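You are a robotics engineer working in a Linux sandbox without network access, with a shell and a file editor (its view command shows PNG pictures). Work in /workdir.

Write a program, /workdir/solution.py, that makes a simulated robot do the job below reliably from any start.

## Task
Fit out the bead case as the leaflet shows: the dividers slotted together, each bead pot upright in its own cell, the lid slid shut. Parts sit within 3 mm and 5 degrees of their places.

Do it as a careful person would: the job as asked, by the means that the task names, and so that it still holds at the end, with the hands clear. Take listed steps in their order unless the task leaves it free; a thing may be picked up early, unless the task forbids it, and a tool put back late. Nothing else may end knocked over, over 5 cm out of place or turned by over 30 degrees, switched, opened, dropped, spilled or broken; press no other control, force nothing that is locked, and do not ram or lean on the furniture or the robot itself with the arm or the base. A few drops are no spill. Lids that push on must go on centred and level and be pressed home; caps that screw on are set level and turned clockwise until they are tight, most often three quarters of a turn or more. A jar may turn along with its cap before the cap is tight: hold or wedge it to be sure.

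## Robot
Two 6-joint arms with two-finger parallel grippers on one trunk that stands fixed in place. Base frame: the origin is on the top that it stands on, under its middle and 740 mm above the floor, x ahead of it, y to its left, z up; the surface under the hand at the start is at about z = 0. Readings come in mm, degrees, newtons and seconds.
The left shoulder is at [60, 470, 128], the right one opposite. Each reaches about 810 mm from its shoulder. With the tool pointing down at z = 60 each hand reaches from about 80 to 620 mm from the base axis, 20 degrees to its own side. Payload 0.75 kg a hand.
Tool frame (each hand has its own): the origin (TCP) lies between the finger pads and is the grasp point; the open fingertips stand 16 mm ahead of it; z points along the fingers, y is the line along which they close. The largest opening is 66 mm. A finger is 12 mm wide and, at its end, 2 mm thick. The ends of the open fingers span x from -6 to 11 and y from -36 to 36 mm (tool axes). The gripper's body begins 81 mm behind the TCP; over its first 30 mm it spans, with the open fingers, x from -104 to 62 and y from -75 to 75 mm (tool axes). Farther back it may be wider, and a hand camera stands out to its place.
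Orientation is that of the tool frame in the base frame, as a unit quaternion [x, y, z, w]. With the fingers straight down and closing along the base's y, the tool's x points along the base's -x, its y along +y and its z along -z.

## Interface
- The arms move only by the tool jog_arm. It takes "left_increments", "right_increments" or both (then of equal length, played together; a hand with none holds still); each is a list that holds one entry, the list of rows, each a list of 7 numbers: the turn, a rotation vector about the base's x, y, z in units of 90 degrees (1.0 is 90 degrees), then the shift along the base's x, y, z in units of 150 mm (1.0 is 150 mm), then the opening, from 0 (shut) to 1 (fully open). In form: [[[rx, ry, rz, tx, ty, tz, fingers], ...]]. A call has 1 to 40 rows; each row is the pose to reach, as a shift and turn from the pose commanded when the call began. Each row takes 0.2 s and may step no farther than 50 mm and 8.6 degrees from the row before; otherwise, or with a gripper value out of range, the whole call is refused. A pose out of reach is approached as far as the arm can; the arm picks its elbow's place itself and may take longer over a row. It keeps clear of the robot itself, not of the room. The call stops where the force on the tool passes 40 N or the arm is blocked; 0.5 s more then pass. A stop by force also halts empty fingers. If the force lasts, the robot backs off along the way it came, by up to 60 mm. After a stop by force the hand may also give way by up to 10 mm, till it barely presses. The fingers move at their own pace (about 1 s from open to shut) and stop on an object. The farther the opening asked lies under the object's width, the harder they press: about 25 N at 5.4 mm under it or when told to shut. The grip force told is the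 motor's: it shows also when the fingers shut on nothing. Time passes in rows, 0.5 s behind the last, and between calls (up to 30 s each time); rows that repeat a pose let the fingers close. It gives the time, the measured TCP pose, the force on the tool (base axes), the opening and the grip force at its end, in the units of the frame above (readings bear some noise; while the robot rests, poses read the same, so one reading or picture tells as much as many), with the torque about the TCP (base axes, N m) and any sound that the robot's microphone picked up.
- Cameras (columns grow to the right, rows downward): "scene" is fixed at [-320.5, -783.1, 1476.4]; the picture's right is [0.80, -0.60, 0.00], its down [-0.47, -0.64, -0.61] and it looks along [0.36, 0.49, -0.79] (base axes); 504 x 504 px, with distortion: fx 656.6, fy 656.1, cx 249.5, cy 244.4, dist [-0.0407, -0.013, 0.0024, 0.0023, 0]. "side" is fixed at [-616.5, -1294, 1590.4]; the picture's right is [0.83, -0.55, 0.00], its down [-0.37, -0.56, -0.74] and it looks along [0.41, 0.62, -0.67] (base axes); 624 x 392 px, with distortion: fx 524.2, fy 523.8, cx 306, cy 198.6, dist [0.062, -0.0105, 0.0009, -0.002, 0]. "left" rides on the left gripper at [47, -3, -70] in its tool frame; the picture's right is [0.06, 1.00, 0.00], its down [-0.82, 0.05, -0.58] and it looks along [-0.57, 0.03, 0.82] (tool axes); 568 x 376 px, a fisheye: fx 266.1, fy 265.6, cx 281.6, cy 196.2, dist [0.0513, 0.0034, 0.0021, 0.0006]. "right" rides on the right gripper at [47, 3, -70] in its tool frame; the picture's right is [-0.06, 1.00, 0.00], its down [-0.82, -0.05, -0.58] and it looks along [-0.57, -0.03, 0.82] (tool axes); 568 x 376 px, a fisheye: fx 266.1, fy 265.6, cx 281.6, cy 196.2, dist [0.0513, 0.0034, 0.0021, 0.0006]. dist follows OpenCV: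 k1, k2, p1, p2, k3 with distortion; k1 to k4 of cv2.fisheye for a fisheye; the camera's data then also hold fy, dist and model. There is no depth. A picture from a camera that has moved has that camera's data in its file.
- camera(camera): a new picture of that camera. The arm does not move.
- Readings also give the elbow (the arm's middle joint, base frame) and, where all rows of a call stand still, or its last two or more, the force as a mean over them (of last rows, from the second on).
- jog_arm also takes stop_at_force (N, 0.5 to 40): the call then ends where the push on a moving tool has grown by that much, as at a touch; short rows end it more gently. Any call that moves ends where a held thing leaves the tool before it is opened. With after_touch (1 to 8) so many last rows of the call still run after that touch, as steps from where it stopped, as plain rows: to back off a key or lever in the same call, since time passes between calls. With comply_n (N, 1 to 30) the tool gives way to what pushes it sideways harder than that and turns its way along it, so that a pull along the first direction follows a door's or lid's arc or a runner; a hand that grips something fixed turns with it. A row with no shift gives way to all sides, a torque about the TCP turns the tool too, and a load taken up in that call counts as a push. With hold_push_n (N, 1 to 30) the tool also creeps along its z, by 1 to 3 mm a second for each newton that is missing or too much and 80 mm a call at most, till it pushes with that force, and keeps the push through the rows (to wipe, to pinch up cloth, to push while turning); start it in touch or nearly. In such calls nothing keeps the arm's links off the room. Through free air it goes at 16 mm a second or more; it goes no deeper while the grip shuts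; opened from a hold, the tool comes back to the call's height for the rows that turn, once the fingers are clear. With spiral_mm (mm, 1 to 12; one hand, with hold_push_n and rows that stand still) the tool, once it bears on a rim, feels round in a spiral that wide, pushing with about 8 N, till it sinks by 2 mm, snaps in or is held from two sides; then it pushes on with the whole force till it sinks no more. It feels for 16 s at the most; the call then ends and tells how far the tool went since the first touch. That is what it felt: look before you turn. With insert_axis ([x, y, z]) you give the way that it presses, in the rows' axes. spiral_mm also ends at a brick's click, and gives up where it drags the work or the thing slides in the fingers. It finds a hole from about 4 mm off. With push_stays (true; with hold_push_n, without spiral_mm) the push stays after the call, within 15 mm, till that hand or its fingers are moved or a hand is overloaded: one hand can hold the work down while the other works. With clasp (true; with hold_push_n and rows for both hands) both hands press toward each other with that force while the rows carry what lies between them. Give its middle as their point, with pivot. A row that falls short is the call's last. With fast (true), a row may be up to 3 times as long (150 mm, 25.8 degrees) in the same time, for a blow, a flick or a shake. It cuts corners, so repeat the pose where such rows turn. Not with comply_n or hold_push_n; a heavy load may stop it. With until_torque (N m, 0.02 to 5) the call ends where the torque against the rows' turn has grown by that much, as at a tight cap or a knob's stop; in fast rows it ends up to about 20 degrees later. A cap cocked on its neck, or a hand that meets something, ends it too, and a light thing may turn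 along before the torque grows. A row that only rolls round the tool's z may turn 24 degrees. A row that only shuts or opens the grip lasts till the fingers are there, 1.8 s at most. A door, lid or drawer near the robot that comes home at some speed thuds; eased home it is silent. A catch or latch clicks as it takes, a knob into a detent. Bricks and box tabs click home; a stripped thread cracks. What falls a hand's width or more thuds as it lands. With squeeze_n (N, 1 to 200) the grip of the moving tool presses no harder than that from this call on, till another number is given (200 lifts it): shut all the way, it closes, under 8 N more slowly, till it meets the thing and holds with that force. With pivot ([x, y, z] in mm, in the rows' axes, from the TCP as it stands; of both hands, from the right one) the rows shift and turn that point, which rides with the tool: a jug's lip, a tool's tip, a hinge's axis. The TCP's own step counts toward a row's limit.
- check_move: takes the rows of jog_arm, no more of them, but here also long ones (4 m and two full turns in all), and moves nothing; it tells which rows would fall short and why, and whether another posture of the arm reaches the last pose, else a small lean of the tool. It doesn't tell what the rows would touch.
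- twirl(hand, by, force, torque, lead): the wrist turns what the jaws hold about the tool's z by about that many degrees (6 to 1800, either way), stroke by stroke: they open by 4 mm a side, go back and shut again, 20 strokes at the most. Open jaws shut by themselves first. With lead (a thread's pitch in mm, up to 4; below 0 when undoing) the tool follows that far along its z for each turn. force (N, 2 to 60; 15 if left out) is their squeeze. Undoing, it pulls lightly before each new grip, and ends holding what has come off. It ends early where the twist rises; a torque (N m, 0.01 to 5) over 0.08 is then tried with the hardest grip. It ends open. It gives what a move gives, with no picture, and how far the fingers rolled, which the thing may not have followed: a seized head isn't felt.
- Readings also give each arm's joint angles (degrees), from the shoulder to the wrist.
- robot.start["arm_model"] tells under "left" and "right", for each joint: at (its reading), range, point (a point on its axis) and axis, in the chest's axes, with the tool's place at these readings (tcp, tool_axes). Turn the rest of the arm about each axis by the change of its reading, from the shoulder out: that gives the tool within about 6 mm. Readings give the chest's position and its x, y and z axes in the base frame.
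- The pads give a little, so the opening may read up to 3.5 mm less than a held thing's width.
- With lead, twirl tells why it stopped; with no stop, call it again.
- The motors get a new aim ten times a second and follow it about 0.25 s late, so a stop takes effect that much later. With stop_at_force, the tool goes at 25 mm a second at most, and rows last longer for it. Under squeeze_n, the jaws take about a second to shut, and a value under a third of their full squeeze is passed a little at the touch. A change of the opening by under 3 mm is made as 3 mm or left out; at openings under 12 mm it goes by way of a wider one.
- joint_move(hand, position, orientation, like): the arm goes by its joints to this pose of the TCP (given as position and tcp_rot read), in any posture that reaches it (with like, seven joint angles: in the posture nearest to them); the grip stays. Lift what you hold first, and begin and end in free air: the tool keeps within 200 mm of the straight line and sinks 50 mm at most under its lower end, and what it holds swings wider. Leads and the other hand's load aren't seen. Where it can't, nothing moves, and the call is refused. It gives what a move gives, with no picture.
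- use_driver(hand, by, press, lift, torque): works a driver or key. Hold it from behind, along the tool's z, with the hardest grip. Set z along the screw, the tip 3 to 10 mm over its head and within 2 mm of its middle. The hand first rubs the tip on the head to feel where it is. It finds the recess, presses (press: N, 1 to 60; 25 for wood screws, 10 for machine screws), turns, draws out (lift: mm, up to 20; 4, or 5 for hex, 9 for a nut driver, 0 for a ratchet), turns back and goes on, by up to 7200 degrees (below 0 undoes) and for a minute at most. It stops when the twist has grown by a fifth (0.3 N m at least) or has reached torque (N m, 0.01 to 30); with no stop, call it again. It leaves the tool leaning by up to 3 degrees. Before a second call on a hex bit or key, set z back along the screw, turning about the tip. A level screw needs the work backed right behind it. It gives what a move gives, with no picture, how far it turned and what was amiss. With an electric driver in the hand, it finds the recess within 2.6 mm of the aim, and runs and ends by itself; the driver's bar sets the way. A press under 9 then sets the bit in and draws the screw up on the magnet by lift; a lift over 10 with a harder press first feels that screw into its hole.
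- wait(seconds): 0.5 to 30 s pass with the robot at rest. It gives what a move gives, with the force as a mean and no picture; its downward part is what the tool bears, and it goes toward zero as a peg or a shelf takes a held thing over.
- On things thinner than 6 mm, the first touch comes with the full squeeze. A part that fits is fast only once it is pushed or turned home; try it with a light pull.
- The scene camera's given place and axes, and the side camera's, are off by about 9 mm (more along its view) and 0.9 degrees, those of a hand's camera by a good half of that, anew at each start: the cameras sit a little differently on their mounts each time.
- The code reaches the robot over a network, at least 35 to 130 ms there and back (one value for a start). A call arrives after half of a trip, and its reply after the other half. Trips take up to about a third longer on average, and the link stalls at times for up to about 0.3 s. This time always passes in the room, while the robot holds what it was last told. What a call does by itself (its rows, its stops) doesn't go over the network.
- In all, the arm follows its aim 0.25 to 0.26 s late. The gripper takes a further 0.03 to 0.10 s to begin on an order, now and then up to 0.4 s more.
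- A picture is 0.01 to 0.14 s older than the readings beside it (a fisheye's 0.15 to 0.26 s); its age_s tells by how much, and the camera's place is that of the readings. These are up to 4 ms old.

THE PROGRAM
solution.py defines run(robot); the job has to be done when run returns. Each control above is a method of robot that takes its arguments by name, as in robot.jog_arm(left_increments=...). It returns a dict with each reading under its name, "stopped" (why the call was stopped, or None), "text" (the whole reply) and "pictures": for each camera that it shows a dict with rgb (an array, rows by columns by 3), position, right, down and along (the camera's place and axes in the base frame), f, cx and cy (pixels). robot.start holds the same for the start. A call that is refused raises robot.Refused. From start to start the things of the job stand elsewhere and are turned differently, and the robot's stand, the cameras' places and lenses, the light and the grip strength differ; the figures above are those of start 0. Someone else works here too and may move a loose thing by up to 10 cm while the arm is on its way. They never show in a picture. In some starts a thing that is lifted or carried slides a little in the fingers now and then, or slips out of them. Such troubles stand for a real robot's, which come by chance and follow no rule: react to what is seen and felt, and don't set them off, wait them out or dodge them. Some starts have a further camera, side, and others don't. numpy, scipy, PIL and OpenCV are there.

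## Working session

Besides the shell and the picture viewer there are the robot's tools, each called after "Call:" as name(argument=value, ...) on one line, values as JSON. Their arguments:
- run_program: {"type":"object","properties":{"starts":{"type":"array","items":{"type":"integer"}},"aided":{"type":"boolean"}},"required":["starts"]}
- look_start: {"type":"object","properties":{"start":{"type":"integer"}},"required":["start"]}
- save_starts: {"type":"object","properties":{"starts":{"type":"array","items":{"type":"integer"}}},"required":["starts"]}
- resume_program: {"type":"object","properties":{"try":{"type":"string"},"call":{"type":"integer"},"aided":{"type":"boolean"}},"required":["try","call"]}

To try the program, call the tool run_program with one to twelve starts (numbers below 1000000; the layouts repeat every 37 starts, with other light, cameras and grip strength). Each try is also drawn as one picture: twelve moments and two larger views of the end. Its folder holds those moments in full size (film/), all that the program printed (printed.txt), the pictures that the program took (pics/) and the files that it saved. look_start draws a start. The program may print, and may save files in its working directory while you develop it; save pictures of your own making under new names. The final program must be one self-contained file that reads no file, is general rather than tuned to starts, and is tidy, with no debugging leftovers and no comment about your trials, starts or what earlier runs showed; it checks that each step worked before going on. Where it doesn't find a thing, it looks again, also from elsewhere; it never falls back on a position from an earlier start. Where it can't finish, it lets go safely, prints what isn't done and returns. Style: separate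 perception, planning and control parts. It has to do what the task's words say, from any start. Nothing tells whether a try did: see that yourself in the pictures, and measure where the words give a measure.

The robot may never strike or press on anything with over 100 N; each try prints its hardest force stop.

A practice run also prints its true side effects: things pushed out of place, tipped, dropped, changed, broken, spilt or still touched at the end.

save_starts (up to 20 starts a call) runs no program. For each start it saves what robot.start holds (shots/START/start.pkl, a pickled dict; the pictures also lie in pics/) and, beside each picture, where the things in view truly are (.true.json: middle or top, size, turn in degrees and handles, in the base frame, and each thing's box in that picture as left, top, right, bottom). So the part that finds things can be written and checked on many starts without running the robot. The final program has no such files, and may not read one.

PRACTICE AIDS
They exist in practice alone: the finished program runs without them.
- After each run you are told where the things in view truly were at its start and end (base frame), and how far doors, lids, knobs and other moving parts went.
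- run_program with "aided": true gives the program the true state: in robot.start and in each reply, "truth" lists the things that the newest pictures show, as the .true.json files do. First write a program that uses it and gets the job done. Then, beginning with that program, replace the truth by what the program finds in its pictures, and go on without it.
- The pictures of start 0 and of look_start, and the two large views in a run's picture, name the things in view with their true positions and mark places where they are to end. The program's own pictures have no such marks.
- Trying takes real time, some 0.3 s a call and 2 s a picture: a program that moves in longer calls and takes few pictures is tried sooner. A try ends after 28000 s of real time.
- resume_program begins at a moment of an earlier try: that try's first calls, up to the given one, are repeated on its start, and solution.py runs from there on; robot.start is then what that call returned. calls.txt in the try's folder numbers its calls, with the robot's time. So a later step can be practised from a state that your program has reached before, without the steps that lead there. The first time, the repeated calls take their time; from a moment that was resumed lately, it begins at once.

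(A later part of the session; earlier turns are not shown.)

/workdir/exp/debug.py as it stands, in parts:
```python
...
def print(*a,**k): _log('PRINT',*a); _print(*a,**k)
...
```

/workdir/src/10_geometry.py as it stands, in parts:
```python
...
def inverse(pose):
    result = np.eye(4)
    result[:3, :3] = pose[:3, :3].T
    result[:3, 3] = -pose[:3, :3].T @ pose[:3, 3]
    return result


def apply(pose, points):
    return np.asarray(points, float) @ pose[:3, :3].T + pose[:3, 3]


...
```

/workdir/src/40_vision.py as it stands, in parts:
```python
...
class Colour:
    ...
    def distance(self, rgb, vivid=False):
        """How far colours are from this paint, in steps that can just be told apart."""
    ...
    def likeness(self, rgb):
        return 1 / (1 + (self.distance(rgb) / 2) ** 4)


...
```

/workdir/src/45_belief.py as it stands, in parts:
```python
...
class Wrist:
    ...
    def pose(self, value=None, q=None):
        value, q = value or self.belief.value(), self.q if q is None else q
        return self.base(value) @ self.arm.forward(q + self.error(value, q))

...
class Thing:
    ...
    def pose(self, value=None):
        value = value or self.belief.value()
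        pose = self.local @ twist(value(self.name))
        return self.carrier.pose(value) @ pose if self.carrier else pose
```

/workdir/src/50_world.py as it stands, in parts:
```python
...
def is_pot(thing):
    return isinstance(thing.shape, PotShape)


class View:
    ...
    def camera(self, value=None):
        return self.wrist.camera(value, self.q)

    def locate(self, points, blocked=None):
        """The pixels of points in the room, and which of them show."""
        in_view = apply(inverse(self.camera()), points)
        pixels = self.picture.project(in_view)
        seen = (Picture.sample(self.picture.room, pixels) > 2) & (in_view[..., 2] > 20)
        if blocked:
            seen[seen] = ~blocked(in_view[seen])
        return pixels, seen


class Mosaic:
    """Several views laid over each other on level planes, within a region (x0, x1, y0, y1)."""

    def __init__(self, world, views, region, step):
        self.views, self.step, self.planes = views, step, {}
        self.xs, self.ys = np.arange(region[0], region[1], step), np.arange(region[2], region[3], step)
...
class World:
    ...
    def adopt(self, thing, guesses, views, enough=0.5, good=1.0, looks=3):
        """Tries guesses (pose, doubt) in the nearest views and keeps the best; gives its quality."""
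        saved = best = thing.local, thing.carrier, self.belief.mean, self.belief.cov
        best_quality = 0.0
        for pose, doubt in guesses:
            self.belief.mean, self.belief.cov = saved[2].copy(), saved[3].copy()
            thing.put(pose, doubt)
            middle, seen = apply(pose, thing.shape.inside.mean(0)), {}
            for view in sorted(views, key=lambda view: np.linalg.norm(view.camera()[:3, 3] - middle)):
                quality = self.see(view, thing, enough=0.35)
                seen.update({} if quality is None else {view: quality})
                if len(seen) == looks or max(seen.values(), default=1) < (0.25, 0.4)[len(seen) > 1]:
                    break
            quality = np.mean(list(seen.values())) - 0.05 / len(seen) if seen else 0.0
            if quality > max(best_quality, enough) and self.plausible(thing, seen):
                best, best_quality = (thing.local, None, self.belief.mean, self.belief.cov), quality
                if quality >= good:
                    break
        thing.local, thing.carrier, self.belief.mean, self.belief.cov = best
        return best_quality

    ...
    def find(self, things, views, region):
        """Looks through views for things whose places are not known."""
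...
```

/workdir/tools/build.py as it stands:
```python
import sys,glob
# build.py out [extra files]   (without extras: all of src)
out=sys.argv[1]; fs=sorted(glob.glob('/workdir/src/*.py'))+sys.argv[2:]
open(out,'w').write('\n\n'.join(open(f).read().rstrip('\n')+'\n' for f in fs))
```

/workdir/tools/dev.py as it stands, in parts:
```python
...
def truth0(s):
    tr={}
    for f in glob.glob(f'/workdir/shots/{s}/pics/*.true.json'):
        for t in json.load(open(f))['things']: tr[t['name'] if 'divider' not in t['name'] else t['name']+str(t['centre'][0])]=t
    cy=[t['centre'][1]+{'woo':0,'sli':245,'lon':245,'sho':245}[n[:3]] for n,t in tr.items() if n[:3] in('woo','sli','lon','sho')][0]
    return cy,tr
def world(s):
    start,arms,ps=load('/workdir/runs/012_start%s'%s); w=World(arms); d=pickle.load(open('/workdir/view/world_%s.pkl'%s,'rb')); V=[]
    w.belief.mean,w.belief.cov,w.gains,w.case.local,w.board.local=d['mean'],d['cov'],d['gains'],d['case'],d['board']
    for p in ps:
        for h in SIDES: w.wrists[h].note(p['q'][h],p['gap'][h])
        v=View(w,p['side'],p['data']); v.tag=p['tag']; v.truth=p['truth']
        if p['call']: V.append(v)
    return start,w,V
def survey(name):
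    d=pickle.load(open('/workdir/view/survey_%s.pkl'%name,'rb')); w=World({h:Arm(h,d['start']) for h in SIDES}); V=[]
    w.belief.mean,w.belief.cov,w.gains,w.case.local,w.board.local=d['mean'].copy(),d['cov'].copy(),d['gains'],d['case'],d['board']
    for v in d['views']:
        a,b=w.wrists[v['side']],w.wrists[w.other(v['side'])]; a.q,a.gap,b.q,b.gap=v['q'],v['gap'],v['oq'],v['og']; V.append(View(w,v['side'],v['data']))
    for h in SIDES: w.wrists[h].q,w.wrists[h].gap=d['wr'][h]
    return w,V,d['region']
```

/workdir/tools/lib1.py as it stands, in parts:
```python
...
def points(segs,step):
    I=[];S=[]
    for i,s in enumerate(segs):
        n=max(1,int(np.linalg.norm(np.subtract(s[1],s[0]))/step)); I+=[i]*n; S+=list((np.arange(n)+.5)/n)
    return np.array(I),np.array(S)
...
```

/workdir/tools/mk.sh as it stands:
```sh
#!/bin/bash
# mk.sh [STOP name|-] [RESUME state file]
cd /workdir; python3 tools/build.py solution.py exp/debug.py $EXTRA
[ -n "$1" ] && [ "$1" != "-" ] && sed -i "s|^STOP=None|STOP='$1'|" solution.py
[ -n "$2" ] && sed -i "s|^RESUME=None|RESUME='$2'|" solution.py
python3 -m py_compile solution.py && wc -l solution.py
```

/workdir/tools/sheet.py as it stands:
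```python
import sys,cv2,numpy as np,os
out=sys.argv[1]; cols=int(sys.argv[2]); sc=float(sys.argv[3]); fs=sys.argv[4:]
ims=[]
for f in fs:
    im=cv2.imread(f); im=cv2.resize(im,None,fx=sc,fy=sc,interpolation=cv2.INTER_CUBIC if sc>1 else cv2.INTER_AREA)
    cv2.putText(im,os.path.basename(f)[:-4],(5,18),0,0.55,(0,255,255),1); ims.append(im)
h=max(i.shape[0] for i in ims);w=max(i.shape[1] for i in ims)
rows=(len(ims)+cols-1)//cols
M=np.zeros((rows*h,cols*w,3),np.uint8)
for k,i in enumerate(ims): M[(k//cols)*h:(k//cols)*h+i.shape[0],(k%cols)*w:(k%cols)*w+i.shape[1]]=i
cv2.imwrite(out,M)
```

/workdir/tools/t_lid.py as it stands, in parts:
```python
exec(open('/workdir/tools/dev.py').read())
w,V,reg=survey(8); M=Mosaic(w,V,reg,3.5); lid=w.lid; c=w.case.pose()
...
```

View /workdir/view/a.png

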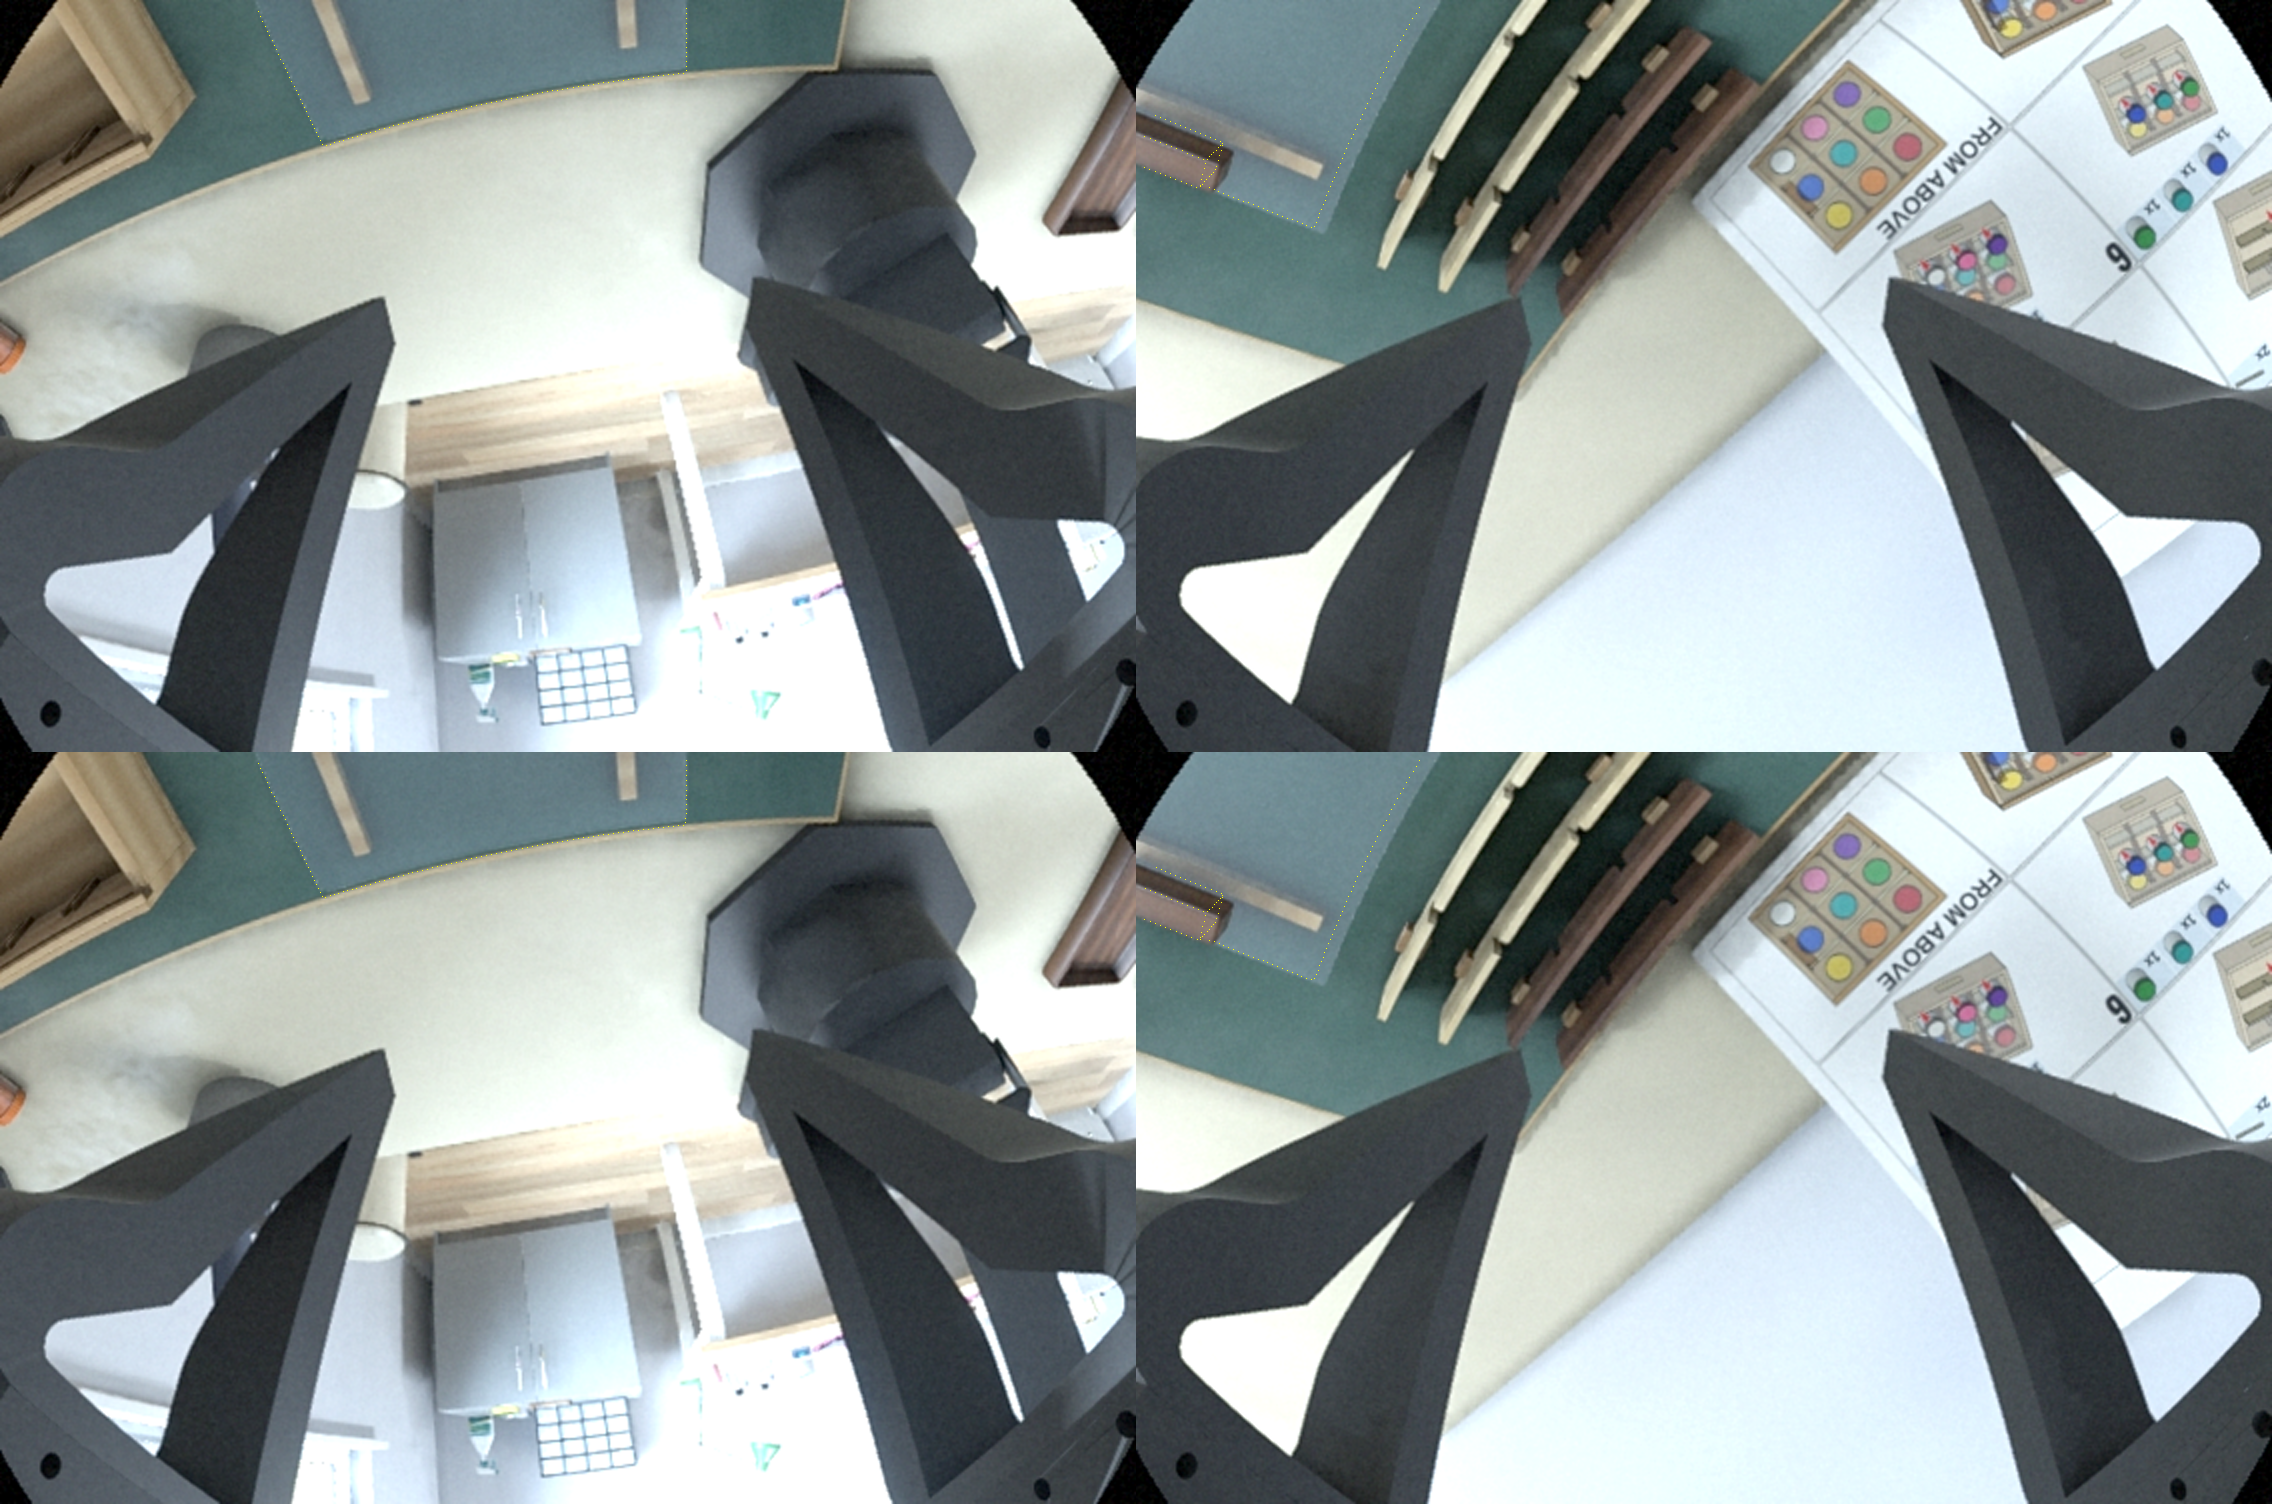

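```bash
cd /workdir; export OMP_NUM_THREADS=1; python3 - <<'E'
import re
p='src/50_world.py'; s=open(p).read()
s=s.replace('''            middle, seen = apply(pose, thing.shape.inside.mean(0)), {}
            for view in sorted(views, key=lambda view: np.linalg.norm(view.camera()[:3, 3] - middle)):
''','''            points, seen = apply(pose, thing.shape.skin), {}
            for view in sorted(views, key=lambda view: -view.fullness(points)):
''')
s=s.replace('''        return pixels, seen


class Mosaic''','''        return pixels, seen

    def fullness(self, points):
        """Grows with the share of the points that show and with their nearness."""
        return self.locate(points)[1].mean() / math.dist(self.camera()[:3, 3], points.mean(0))


class Mosaic''')
s=s.replace("Tries guesses (pose, doubt) in the nearest views","Tries guesses (pose, doubt) in the fullest views")
open(p,'w').write(s)
p='src/40_vision.py'; s=open(p).read()
s=s.replace('''        return 1 / (1 + (self.distance(rgb) / 2) ** 4)''','''        return sum(0.5 / (1 + (self.distance(rgb, vivid) / 2) ** 4) for vivid in (False, True))''')
open(p,'w').write(s)
E
cat > tools/t_find.py <<'E'
exec(open('/workdir/tools/dev.py').read())
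from multiprocessing import Pool
def one(s):
    if s=='8':
        w,V,reg=survey(8)
    else:
        _,w,V=world(s); c=w.case.pose()[:3,3]; reg=(35,615,c[1]-500,c[1]+530)
    t0=time.process_time(); qs={}; ad=w.adopt
    def adopt(t,*a,**k): qs[t]=ad(t,*a,**k); return qs[t]
    w.adopt=adopt; w.find(w.parts,V,reg); cy,tr=truth0(int(s)); o=[s]
    for t in w.parts:
        if t.local is None: o.append(t.name[:3]+':NONE'); continue
        p=(inverse(w.case.pose())@t.pose())[:3,3]+(305,cy,12)
        if is_pot(t): e=p-tr[t.name.replace(' ',' bead ')]['centre']
        elif t is w.lid: e=p-(257,cy-245,20)
        else: e=min((p-(305+x,cy-245,26) for x in (62,94,126,158)),key=np.linalg.norm)
        o.append('%s:%.2f/%.1f'%(t.name[:3],qs[t],np.linalg.norm(e[:2])))
    print(*o,'T%.0f'%(time.process_time()-t0),flush=True)
Pool(2).map(one,sys.argv[1:],1)
E
python3 tools/t_find.py 8 0 2 4 6 9 13 16 22 27 32 34 35
```

```text
8 lon:0.80/0.2 lon:0.79/0.2 sho:0.74/0.1 sho:0.56/0.1 lid:0.56/0.0 red:0.78/0.5 ora:0.68/1.6 yel:0.75/0.8 gre:0.66/1.4 tea:0.74/0.9 blu:0.68/0.5 pur:0.75/1.9 pin:0.67/1.0 whi:0.66/0.4 T25
2 lon:0.81/0.4 lon:0.82/0.3 sho:0.66/0.5 sho:0.58/0.6 lid:0.56/0.8 red:0.71/0.4 ora:0.77/0.4 yel:0.68/0.7 gre:0.58/0.7 tea:0.50/1.2 blu:0.77/0.6 pur:0.70/1.8 pin:0.62/0.6 whi:0.62/0.8 T32
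4 lon:0.81/0.2 lon:0.81/0.3 sho:0.70/0.3 sho:0.60/0.5 lid:0.61/0.4 red:0.68/1.0 ora:0.60/0.6 yel:0.53/1.6 gre:0.62/0.3 tea:0.70/0.9 blu:0.61/1.1 pur:0.70/1.2 pin:0.52/0.7 whi:0.58/0.6 T25
9 lon:0.79/0.2 lon:0.80/0.1 sho:0.72/0.0 sho:0.58/0.2 lid:0.63/0.2 red:0.70/0.5 ora:0.57/0.7 yel:0.63/0.2 gre:0.56/1.3 tea:0.62/0.6 blu:0.62/0.4 pur:0.67/0.4 pin:0.55/1.1 whi:0.53/0.2 T25
6 lon:0.81/0.8 lon:0.78/0.5 sho:0.72/0.7 sho:0.62/0.7 lid:0.57/1.1 red:0.68/1.7 ora:0.40/0.8 yel:0.58/1.8 gre:NONE tea:0.55/2.6 blu:0.63/2.7 pur:0.59/2.6 pin:0.41/3.2 whi:0.63/1.8 T48
16 lon:0.79/0.8 lon:0.71/0.7 sho:0.62/0.6 sho:0.57/0.6 lid:0.57/0.6 red:0.67/0.3 ora:0.57/1.1 yel:0.75/1.1 gre:0.70/1.0 tea:0.58/1.0 blu:0.57/1.3 pur:0.65/1.1 pin:0.41/1.6 whi:NONE T40
13 lon:0.80/0.7 lon:0.81/0.7 sho:0.72/0.6 sho:0.63/0.5 lid:0.54/0.6 red:0.62/0.4 ora:0.51/1.1 yel:0.78/1.3 gre:0.50/1.0 tea:0.68/1.2 blu:0.52/1.3 pur:0.53/1.8 pin:0.66/1.4 whi:NONE T52
27 lon:0.76/1.5 lon:0.83/1.4 sho:0.66/1.2 sho:0.58/1.1 lid:0.60/1.4 red:0.66/1.2 ora:0.66/1.2 yel:0.63/1.1 gre:0.57/1.1 tea:0.54/1.4 blu:0.58/0.5 pur:0.59/0.9 pin:0.62/1.2 whi:0.70/1.4 T27
22 lon:0.81/0.7 lon:0.83/0.7 sho:0.77/1.0 sho:0.68/1.1 lid:0.63/0.6 red:0.71/0.3 ora:0.57/1.1 yel:0.43/1.6 gre:0.61/0.5 tea:NONE blu:0.50/2.6 pur:0.64/0.1 pin:0.69/0.7 whi:0.54/0.9 T46
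34 lon:0.70/0.3 lon:0.71/0.4 sho:0.63/0.4 sho:0.54/0.7 lid:0.57/0.3 red:0.69/1.1 ora:0.66/0.5 yel:0.66/0.7 gre:0.59/0.2 tea:0.64/0.9 blu:0.69/0.4 pur:0.69/0.2 pin:0.77/1.2 whi:0.60/1.8 T25
32 lon:0.80/0.8 lon:0.79/0.7 sho:0.68/0.7 sho:0.57/0.9 lid:0.56/0.6 red:0.74/1.4 ora:0.74/0.5 yel:0.65/1.2 gre:0.48/0.8 tea:0.67/1.0 blu:0.46/1.3 pur:0.63/0.7 pin:0.68/1.3 whi:0.55/1.2 T40
35 lon:0.77/0.2 lon:0.67/0.2 sho:0.66/0.3 sho:0.56/0.3 lid:0.56/0.3 red:0.71/1.0 ora:0.59/0.5 yel:0.71/0.7 gre:0.64/1.0 tea:0.48/0.4 blu:0.60/1.4 pur:0.67/0.9 pin:0.52/1.3 whi:0.63/0.7 T40multiprocessing.pool.RemoteTraceback: 
"""
Traceback (most recent call last):
  File "/workdir/tools/t_find.py", line 7, in one
    _,w,V=world(s); c=w.case.pose()[:3,3]; reg=(35,615,c[1]-500,c[1]+530)
          ~~~~~^^^
  File "<string>", line 51, in world
FileNotFoundError: [Errno 2] No such file or directory: '/workdir/view/world_0.pkl'
"""

The above exception was the direct cause of the following exception:

Traceback (most recent call last):
  File "/workdir/tools/t_find.py", line 19, in <module>
    Pool(2).map(one,sys.argv[1:],1)
    ~~~~~~~~~~~^^^^^^^^^^^^^^^^^^^^
FileNotFoundError: [Errno 2] No such file or directory: '/workdir/view/world_0.pkl'
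```

```bash
cd /workdir; tools/mk.sh red
```

```text
1998 solution.py
```

Call:
run_program(starts=[8], aided=true)

```text
start 8: the program ran to its end; ended at 387 s after 138 calls; force stops 0; side effects: none; picture: runs/014_start8/film.png
truly, at the start (base frame, mm): long divider middle [367.0, -255.0, 26.0], turned -90.0 degrees; long divider middle [399.0, -255.0, 26.0], turned -90.0 degrees; short divider middle [431.0, -255.0, 26.0], turned -90.0 degrees; short divider middle [463.0, -255.0, 26.0], turned -90.0 degrees; red bead pot middle [331.0, 161.0, 32.0], turned 158.0 degrees; orange bead pot middle [122.0, 207.0, 18.0], turned -87.0 degrees; yellow bead pot middle [458.0, 261.0, 32.0], turned -172.0 degrees; green bead pot middle [179.0, 389.0, 18.0], turned -173.0 degrees; teal bead pot middle [313.0, 280.0, 32.0], turned -102.0 degrees; blue bead pot middle [205.0, 134.0, 32.0], turned 25.0 degrees; purple bead pot middle [466.0, 17.0, 32.0], turned -91.0 degrees; pink bead pot middle [358.0, 341.0, 32.0], turned 25.0 degrees; white bead pot middle [461.0, 350.0, 32.0], turned 2.0 degrees; sliding lid middle [257.0, -255.0, 31.0], turned -90.0 degrees; wooden bead case middle [305.0, -10.0, 41.0], turned -90.0 degrees; green project board middle [325.0, -40.0, 11.0], turned -90.0 degrees
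truly, at the end (base frame, mm): long divider middle [313.0, -14.0, 42.0], turned 88.0 degrees; long divider middle [399.0, -255.0, 26.0], turned -90.0 degrees; short divider middle [431.0, -255.0, 26.0], turned -90.0 degrees; short divider middle [463.0, -255.0, 26.0], turned -90.0 degrees; red bead pot middle [331.0, 161.0, 32.0], turned 158.0 degrees; orange bead pot middle [122.0, 207.0, 18.0], turned -87.0 degrees; yellow bead pot middle [458.0, 261.0, 32.0], turned -172.0 degrees; green bead pot middle [179.0, 389.0, 18.0], turned -173.0 degrees; teal bead pot middle [313.0, 280.0, 32.0], turned -102.0 degrees; blue bead pot middle [205.0, 134.0, 32.0], turned 25.0 degrees; purple bead pot middle [466.0, 17.0, 32.0], turned -91.0 degrees; pink bead pot middle [358.0, 341.0, 32.0], turned 25.0 degrees; white bead pot middle [461.0, 350.0, 32.0], turned 2.0 degrees; sliding lid middle [257.0, -255.0, 31.0], turned -90.0 degrees
Trying the long divider 1 again: no hand can bring the long divider 1 to its place
Trying the long divider 1 again: no hand can bring the long divider 1 to its place
Trying the long divider 1 again: no hand can bring the long divider 1 to its place
Trying the long divider 1 again: no hand can bring the long divider 1 to its place
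Trying the long divider 1 again: no hand can bring the long divider 1 to its place
Trying the long divider 1 again: no hand can bring the long divider 1 to its place
Trying the long divider 1 again: no hand can bring the long divider 1 to its place
Trying the long divider 1 again: no hand can bring the long divider 1 to its place
Giving up: the long divider 1 is not in its place
real 267 cpu 78 calls 138
```

```bash
cd /workdir; sed -n '/=== FIT/,$p' runs/014_start8/trace.txt | cut -c1-190 | head -90
```

```text
 60 t 207 c 53  === FIT long divider 1
 60 t 207 c 53  ROUTE long divider 1 right grip[0.00 0.00 -1.00] take(c0.08 gap24 room7.1) to[331 -7 31] lean0 leave(c0.03 gap15 room15.0)
 61 t 237 c 53   travel l at[329 434 279] q[8 -16 97 0 99 8] gap66.0
 62 t 241 c 53   travel r at[367 -251 110] q[34 7 104 3 69 -54] gap24.2
 63 t 241 c 53    see r long divider 1 0.87 [61.8 -245.1 14.2] rot[-0.0 0.1 0.0] TRUE[62 -245 14] yaw0 tilt0
 64 t 244 c 54   slide r to[367 -250 65] miss[0.9 0.2] gap24.2 F[0 -0 -1]
 65 t 244 c 54    see r long divider 1 0.89 [61.7 -245.0 14.2] rot[-0.1 0.1 0.0] TRUE[62 -245 14] yaw0 tilt0
 66 t 246 c 54   slide r to[367 -250 43] miss[1.1 -0.1] gap24.2 F[3 2 0]
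 67 t 247 c 54   fingers 0 -> 2.9
 68 t 250 c 54   slide r to[367 -250 110] miss[0.5 -1.0] gap2.9 F[3 1 -1]
 69 t 254 c 54   travel r at[331 -4 109] q[59 39 54 3 88 -29] gap2.9
 70 t 264 c 57   travel l at[215 79 175] q[82 -3 114 -43 47 53] gap66.0
 72 t 264 c 57    see l case 0.78 [0.0 -19.5 29.9 -0.2] 
 72 t 264 c 58    see l long divider 1 0.66 [25.0 -0.3 80.6] rot[-0.3 0.9 -0.3] TRUE[25 -1 80] yaw0 tilt0
 73 t 264 c 58    see r case 0.67 [0.0 -19.5 29.9 -0.2] 
 73 t 264 c 59    see r long divider 1 0.60 [25.1 -0.6 80.5] rot[-0.2 0.9 -0.0] TRUE[25 -1 80] yaw0 tilt0
 74 t 268 c 59   slide r to[331 -4 104] miss[1.9 -1.7] gap2.9 F[-2 -4 -3]
 75 t 269 c 59   slide r to[331 -4 104] miss[1.0 0.8] gap2.9 F[3 3 -0]
 76 t 270 c 59   slide r to[331 -4 104] miss[0.7 -1.8] gap2.9 F[0 1 -2]
 77 t 270 c 59    see l case 0.75 [0.0 -19.5 29.9 -0.2] 
 77 t 270 c 60    see l long divider 1 0.77 [21.9 1.7 76.6] rot[1.2 2.0 1.0] TRUE[26 0 73] yaw0 tilt1
 78 t 272 c 60   slide r to[335 -6 101] miss[0.7 2.0] gap2.9 F[1 0 -0]
 79 t 274 c 60   slide r to[335 -6 101] miss[0.9 1.0] gap2.9 F[-3 -4 -2]
 80 t 275 c 60   slide r to[335 -6 101] miss[1.7 -1.7] gap2.9 F[5 9 0]
 81 t 276 c 60   slide r to[335 -6 101] miss[1.2 -2.4] gap2.9 F[6 9 0]
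 82 t 277 c 60   slide r to[335 -6 101] miss[0.9 -1.3] gap2.9 F[6 9 0]
 83 t 279 c 60   slide r to[335 -6 77] miss[0.7 6.1] gap2.9 F[-1 -1 1]
 84 t 280 c 60   slide r to[335 -6 77] miss[0.7 3.4] gap2.9 F[2 4 1]
 85 t 282 c 60   slide r to[335 -6 77] miss[1.6 2.4] gap2.9 F[-4 -7 -2]
 86 t 283 c 60   slide r to[335 -6 77] miss[0.3 1.0] gap2.9 F[2 3 2]
 87 t 283 c 60    see l case 0.79 [0.0 -19.5 29.9 -0.2] 
 87 t 283 c 61    see l long divider 1 0.74 [28.3 -0.3 49.9] rot[-9.8 -4.1 -2.3] TRUE[30 -3 49] yaw-2 tilt9
 88 t 285 c 61   slide r to[333 -8 79] miss[0.5 3.7] gap2.9 F[-3 -3 -1]
 89 t 287 c 61   slide r to[333 -8 79] miss[0.9 -0.8] gap2.9 F[1 2 -0]
 90 t 288 c 61   slide r to[333 -8 79] miss[1.3 -1.1] gap2.9 F[-2 -2 -1]
 91 t 289 c 61   slide r to[333 -8 79] miss[0.9 -0.6] gap2.9 F[2 2 -1]
 92 t 292 c 61   slide r to[333 -8 46] miss[3.7 24.6] gap2.9 F[-4 -6 16]
 93 t 292 c 61    see l case 0.84 [0.0 -19.5 29.9 -0.2] 
 93 t 292 c 61    see l long divider 1 0.73 [29.0 2.2 38.4] rot[-12.7 -0.6 3.1] TRUE[29 -2 40] yaw2 tilt15
 94 t 294 c 61   fingers 15 -> 14.8
 95 t 296 c 61   slide r to[334 -7 117] miss[0.3 -0.4] gap14.8 F[5 8 1]
 96 t 296 c 62    see l case 0.79 [0.0 -19.5 29.9 -0.2] 
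 96 t 296 c 62    see l long divider 1 0.71 [28.0 1.8 37.7] rot[-12.2 -1.2 2.0] TRUE[30 0 37] yaw2 tilt12
 97 t 296 c 63    see r case 0.69 [0.0 -19.5 29.9 -0.2] 
 97 t 296 c 63    see r long divider 1 0.59 [29.3 0.1 36.6] rot[-12.1 0.2 2.1] TRUE[30 0 37] yaw2 tilt12
 97 t 296 c 63  ROUTE long divider 1 left grip[0.00 0.00 -1.00] take(c0.04 gap24 room20.7) to[331 -7 31] lean0 leave(c0.06 gap15 room15.0)
 98 t 304 c 64   travel r at[331 -432 279] q[8 -16 97 -0 99 8] gap65.8
 99 t 308 c 64   travel l at[335 -7 128] q[58 34 60 6 76 -32] gap24.2
100 t 308 c 64    see l case 0.68 [0.0 -19.5 29.9 -0.2] 
100 t 308 c 65    see l long divider 1 0.65 [29.4 -0.1 36.7] rot[-12.1 0.1 2.1] TRUE[30 0 37] yaw2 tilt12
101 t 310 c 65   slide l to[335 -7 105] miss[1.1 -0.7] gap24.2 F[2 -3 -0]
102 t 310 c 65    see l case 0.69 [0.0 -19.5 29.9 -0.2] 
102 t 310 c 65    see l long divider 1 0.67 [29.4 -0.2 36.7] rot[-12.1 0.1 2.1] TRUE[30 0 37] yaw2 tilt12
103 t 313 c 65   slide l to[335 -7 66] miss[1.2 -0.6] gap24.2 F[0 -2 -1]
104 t 315 c 66   slide l to[335 -7 66] miss[1.7 -0.9] gap24.2 F[5 -8 1]
105 t 316 c 66   slide l to[335 -7 66] miss[1.4 -0.9] gap24.2 F[0 -0 -1]
106 t 317 c 66   slide l to[335 -7 66] miss[0.9 -0.4] gap24.2 F[1 -1 -1]
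107 t 319 c 66   fingers 0 -> 2.9
108 t 321 c 66   slide l to[335 -6 128] miss[1.8 -7.9] gap2.9 F[3 -6 -4]
110 t 332 c 66   travel l at[332 -6 109] q[61 44 46 -1 91 149] gap2.9
111 t 340 c 69   travel r at[400 -123 160] q[27 28 74 48 89 -82] gap65.8
113 t 340 c 70    see r case 0.09 [0.0 -19.5 29.9 -0.2] 
113 t 340 c 70    see r long divider 1 0.62 [26.9 -0.1 81.9] rot[-0.6 -0.1 -0.2] TRUE[23 -20 82] yaw159 tilt1
114 t 340 c 71    see l case 0.09 [0.0 -19.5 29.9 -0.2] 
114 t 340 c 71    see l long divider 1 0.70 [26.3 -0.1 81.7] rot[-0.5 0.1 -0.1] TRUE[23 -20 82] yaw159 tilt1
115 t 344 c 71   slide l to[332 -6 104] miss[1.7 0.6] gap2.9 F[-2 5 -2]
116 t 345 c 71   slide l to[332 -6 104] miss[1.3 1.0] gap2.9 F[-3 6 -3]
117 t 346 c 71   slide l to[332 -6 104] miss[1.8 1.9] gap2.9 F[5 -9 1]
118 t 348 c 71   slide l to[332 -6 104] miss[1.3 0.5] gap2.9 F[-1 0 -2]
119 t 349 c 71   slide l to[332 -6 104] miss[1.4 -2.3] gap2.9 F[6 -10 1]
120 t 350 c 71   slide l to[332 -6 104] miss[0.5 1.2] gap2.9 F[-1 3 -2]
121 t 350 c 72    see r case 0.09 [0.0 -19.5 29.9 -0.2] 
121 t 350 c 72    see r long divider 1 0.64 [25.6 0.0 76.4] rot[0.0 -0.1 -0.0] TRUE[23 -20 76] yaw159 tilt0
122 t 353 c 72   slide l to[332 -6 80] miss[1.5 3.3] gap2.9 F[-6 10 -3]
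123 t 354 c 72   slide l to[332 -6 80] miss[0.9 2.6] gap2.9 F[-2 4 -2]
124 t 356 c 72   slide l to[332 -6 80] miss[0.6 1.1] gap2.9 F[-2 3 -1]
125 t 356 c 73    see r case 0.10 [0.0 -19.5 29.9 -0.2] 
125 t 356 c 73    see r long divider 1 0.56 [25.8 -0.5 51.7] rot[8.1 -0.1 0.1] TRUE[24 -21 52] yaw159 tilt8
126 t 358 c 73   slide l to[332 -8 80] miss[0.7 4.9] gap2.9 F[-2 4 1]
127 t 360 c 73   slide l to[332 -8 80] miss[1.1 5.0] gap2.9 F[-4 9 -0]
128 t 361 c 73   slide l to[332 -8 80] miss[1.7 2.2] gap2.9 F[2 -3 1]
129 t 362 c 73   slide l to[332 -8 80] miss[0.6 2.0] gap2.9 F[-3 7 -2]
130 t 364 c 73   slide l to[332 -8 80] miss[0.3 1.9] gap2.9 F[-3 8 -1]
131 t 366 c 73   slide l to[332 -8 48] miss[1.6 25.8] gap2.9 F[1 -1 19]
132 t 366 c 74    see r case 0.10 [0.0 -19.5 29.9 -0.2] 
132 t 366 c 74    see r long divider 1 0.52 [25.8 -1.9 40.8] rot[16.8 0.3 0.6] TRUE[25 -21 42] yaw159 tilt16
133 t 369 c 74   fingers 15 -> 14.8
134 t 372 c 74   slide l to[333 -8 122] miss[0.8 -3.9] gap14.8 F[6 -12 2]
135 t 372 c 75    see r case 0.10 [0.0 -19.5 29.9 -0.2] 
135 t 372 c 76    see r long divider 1 0.47 [21.5 1.6 38.8] rot[12.6 -38.6 -7.6] TRUE[5 -15 30] yaw157 tilt96
```

```bash
cd /workdir; rm -f view/a.png; r=runs/014_start8; python3 tools/sheet.py view/a.png 2 0.8 $r/v072.jpg $r/v073.jpg $r/v077.jpg $r/v093.jpg
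```

```text
(no output)
```

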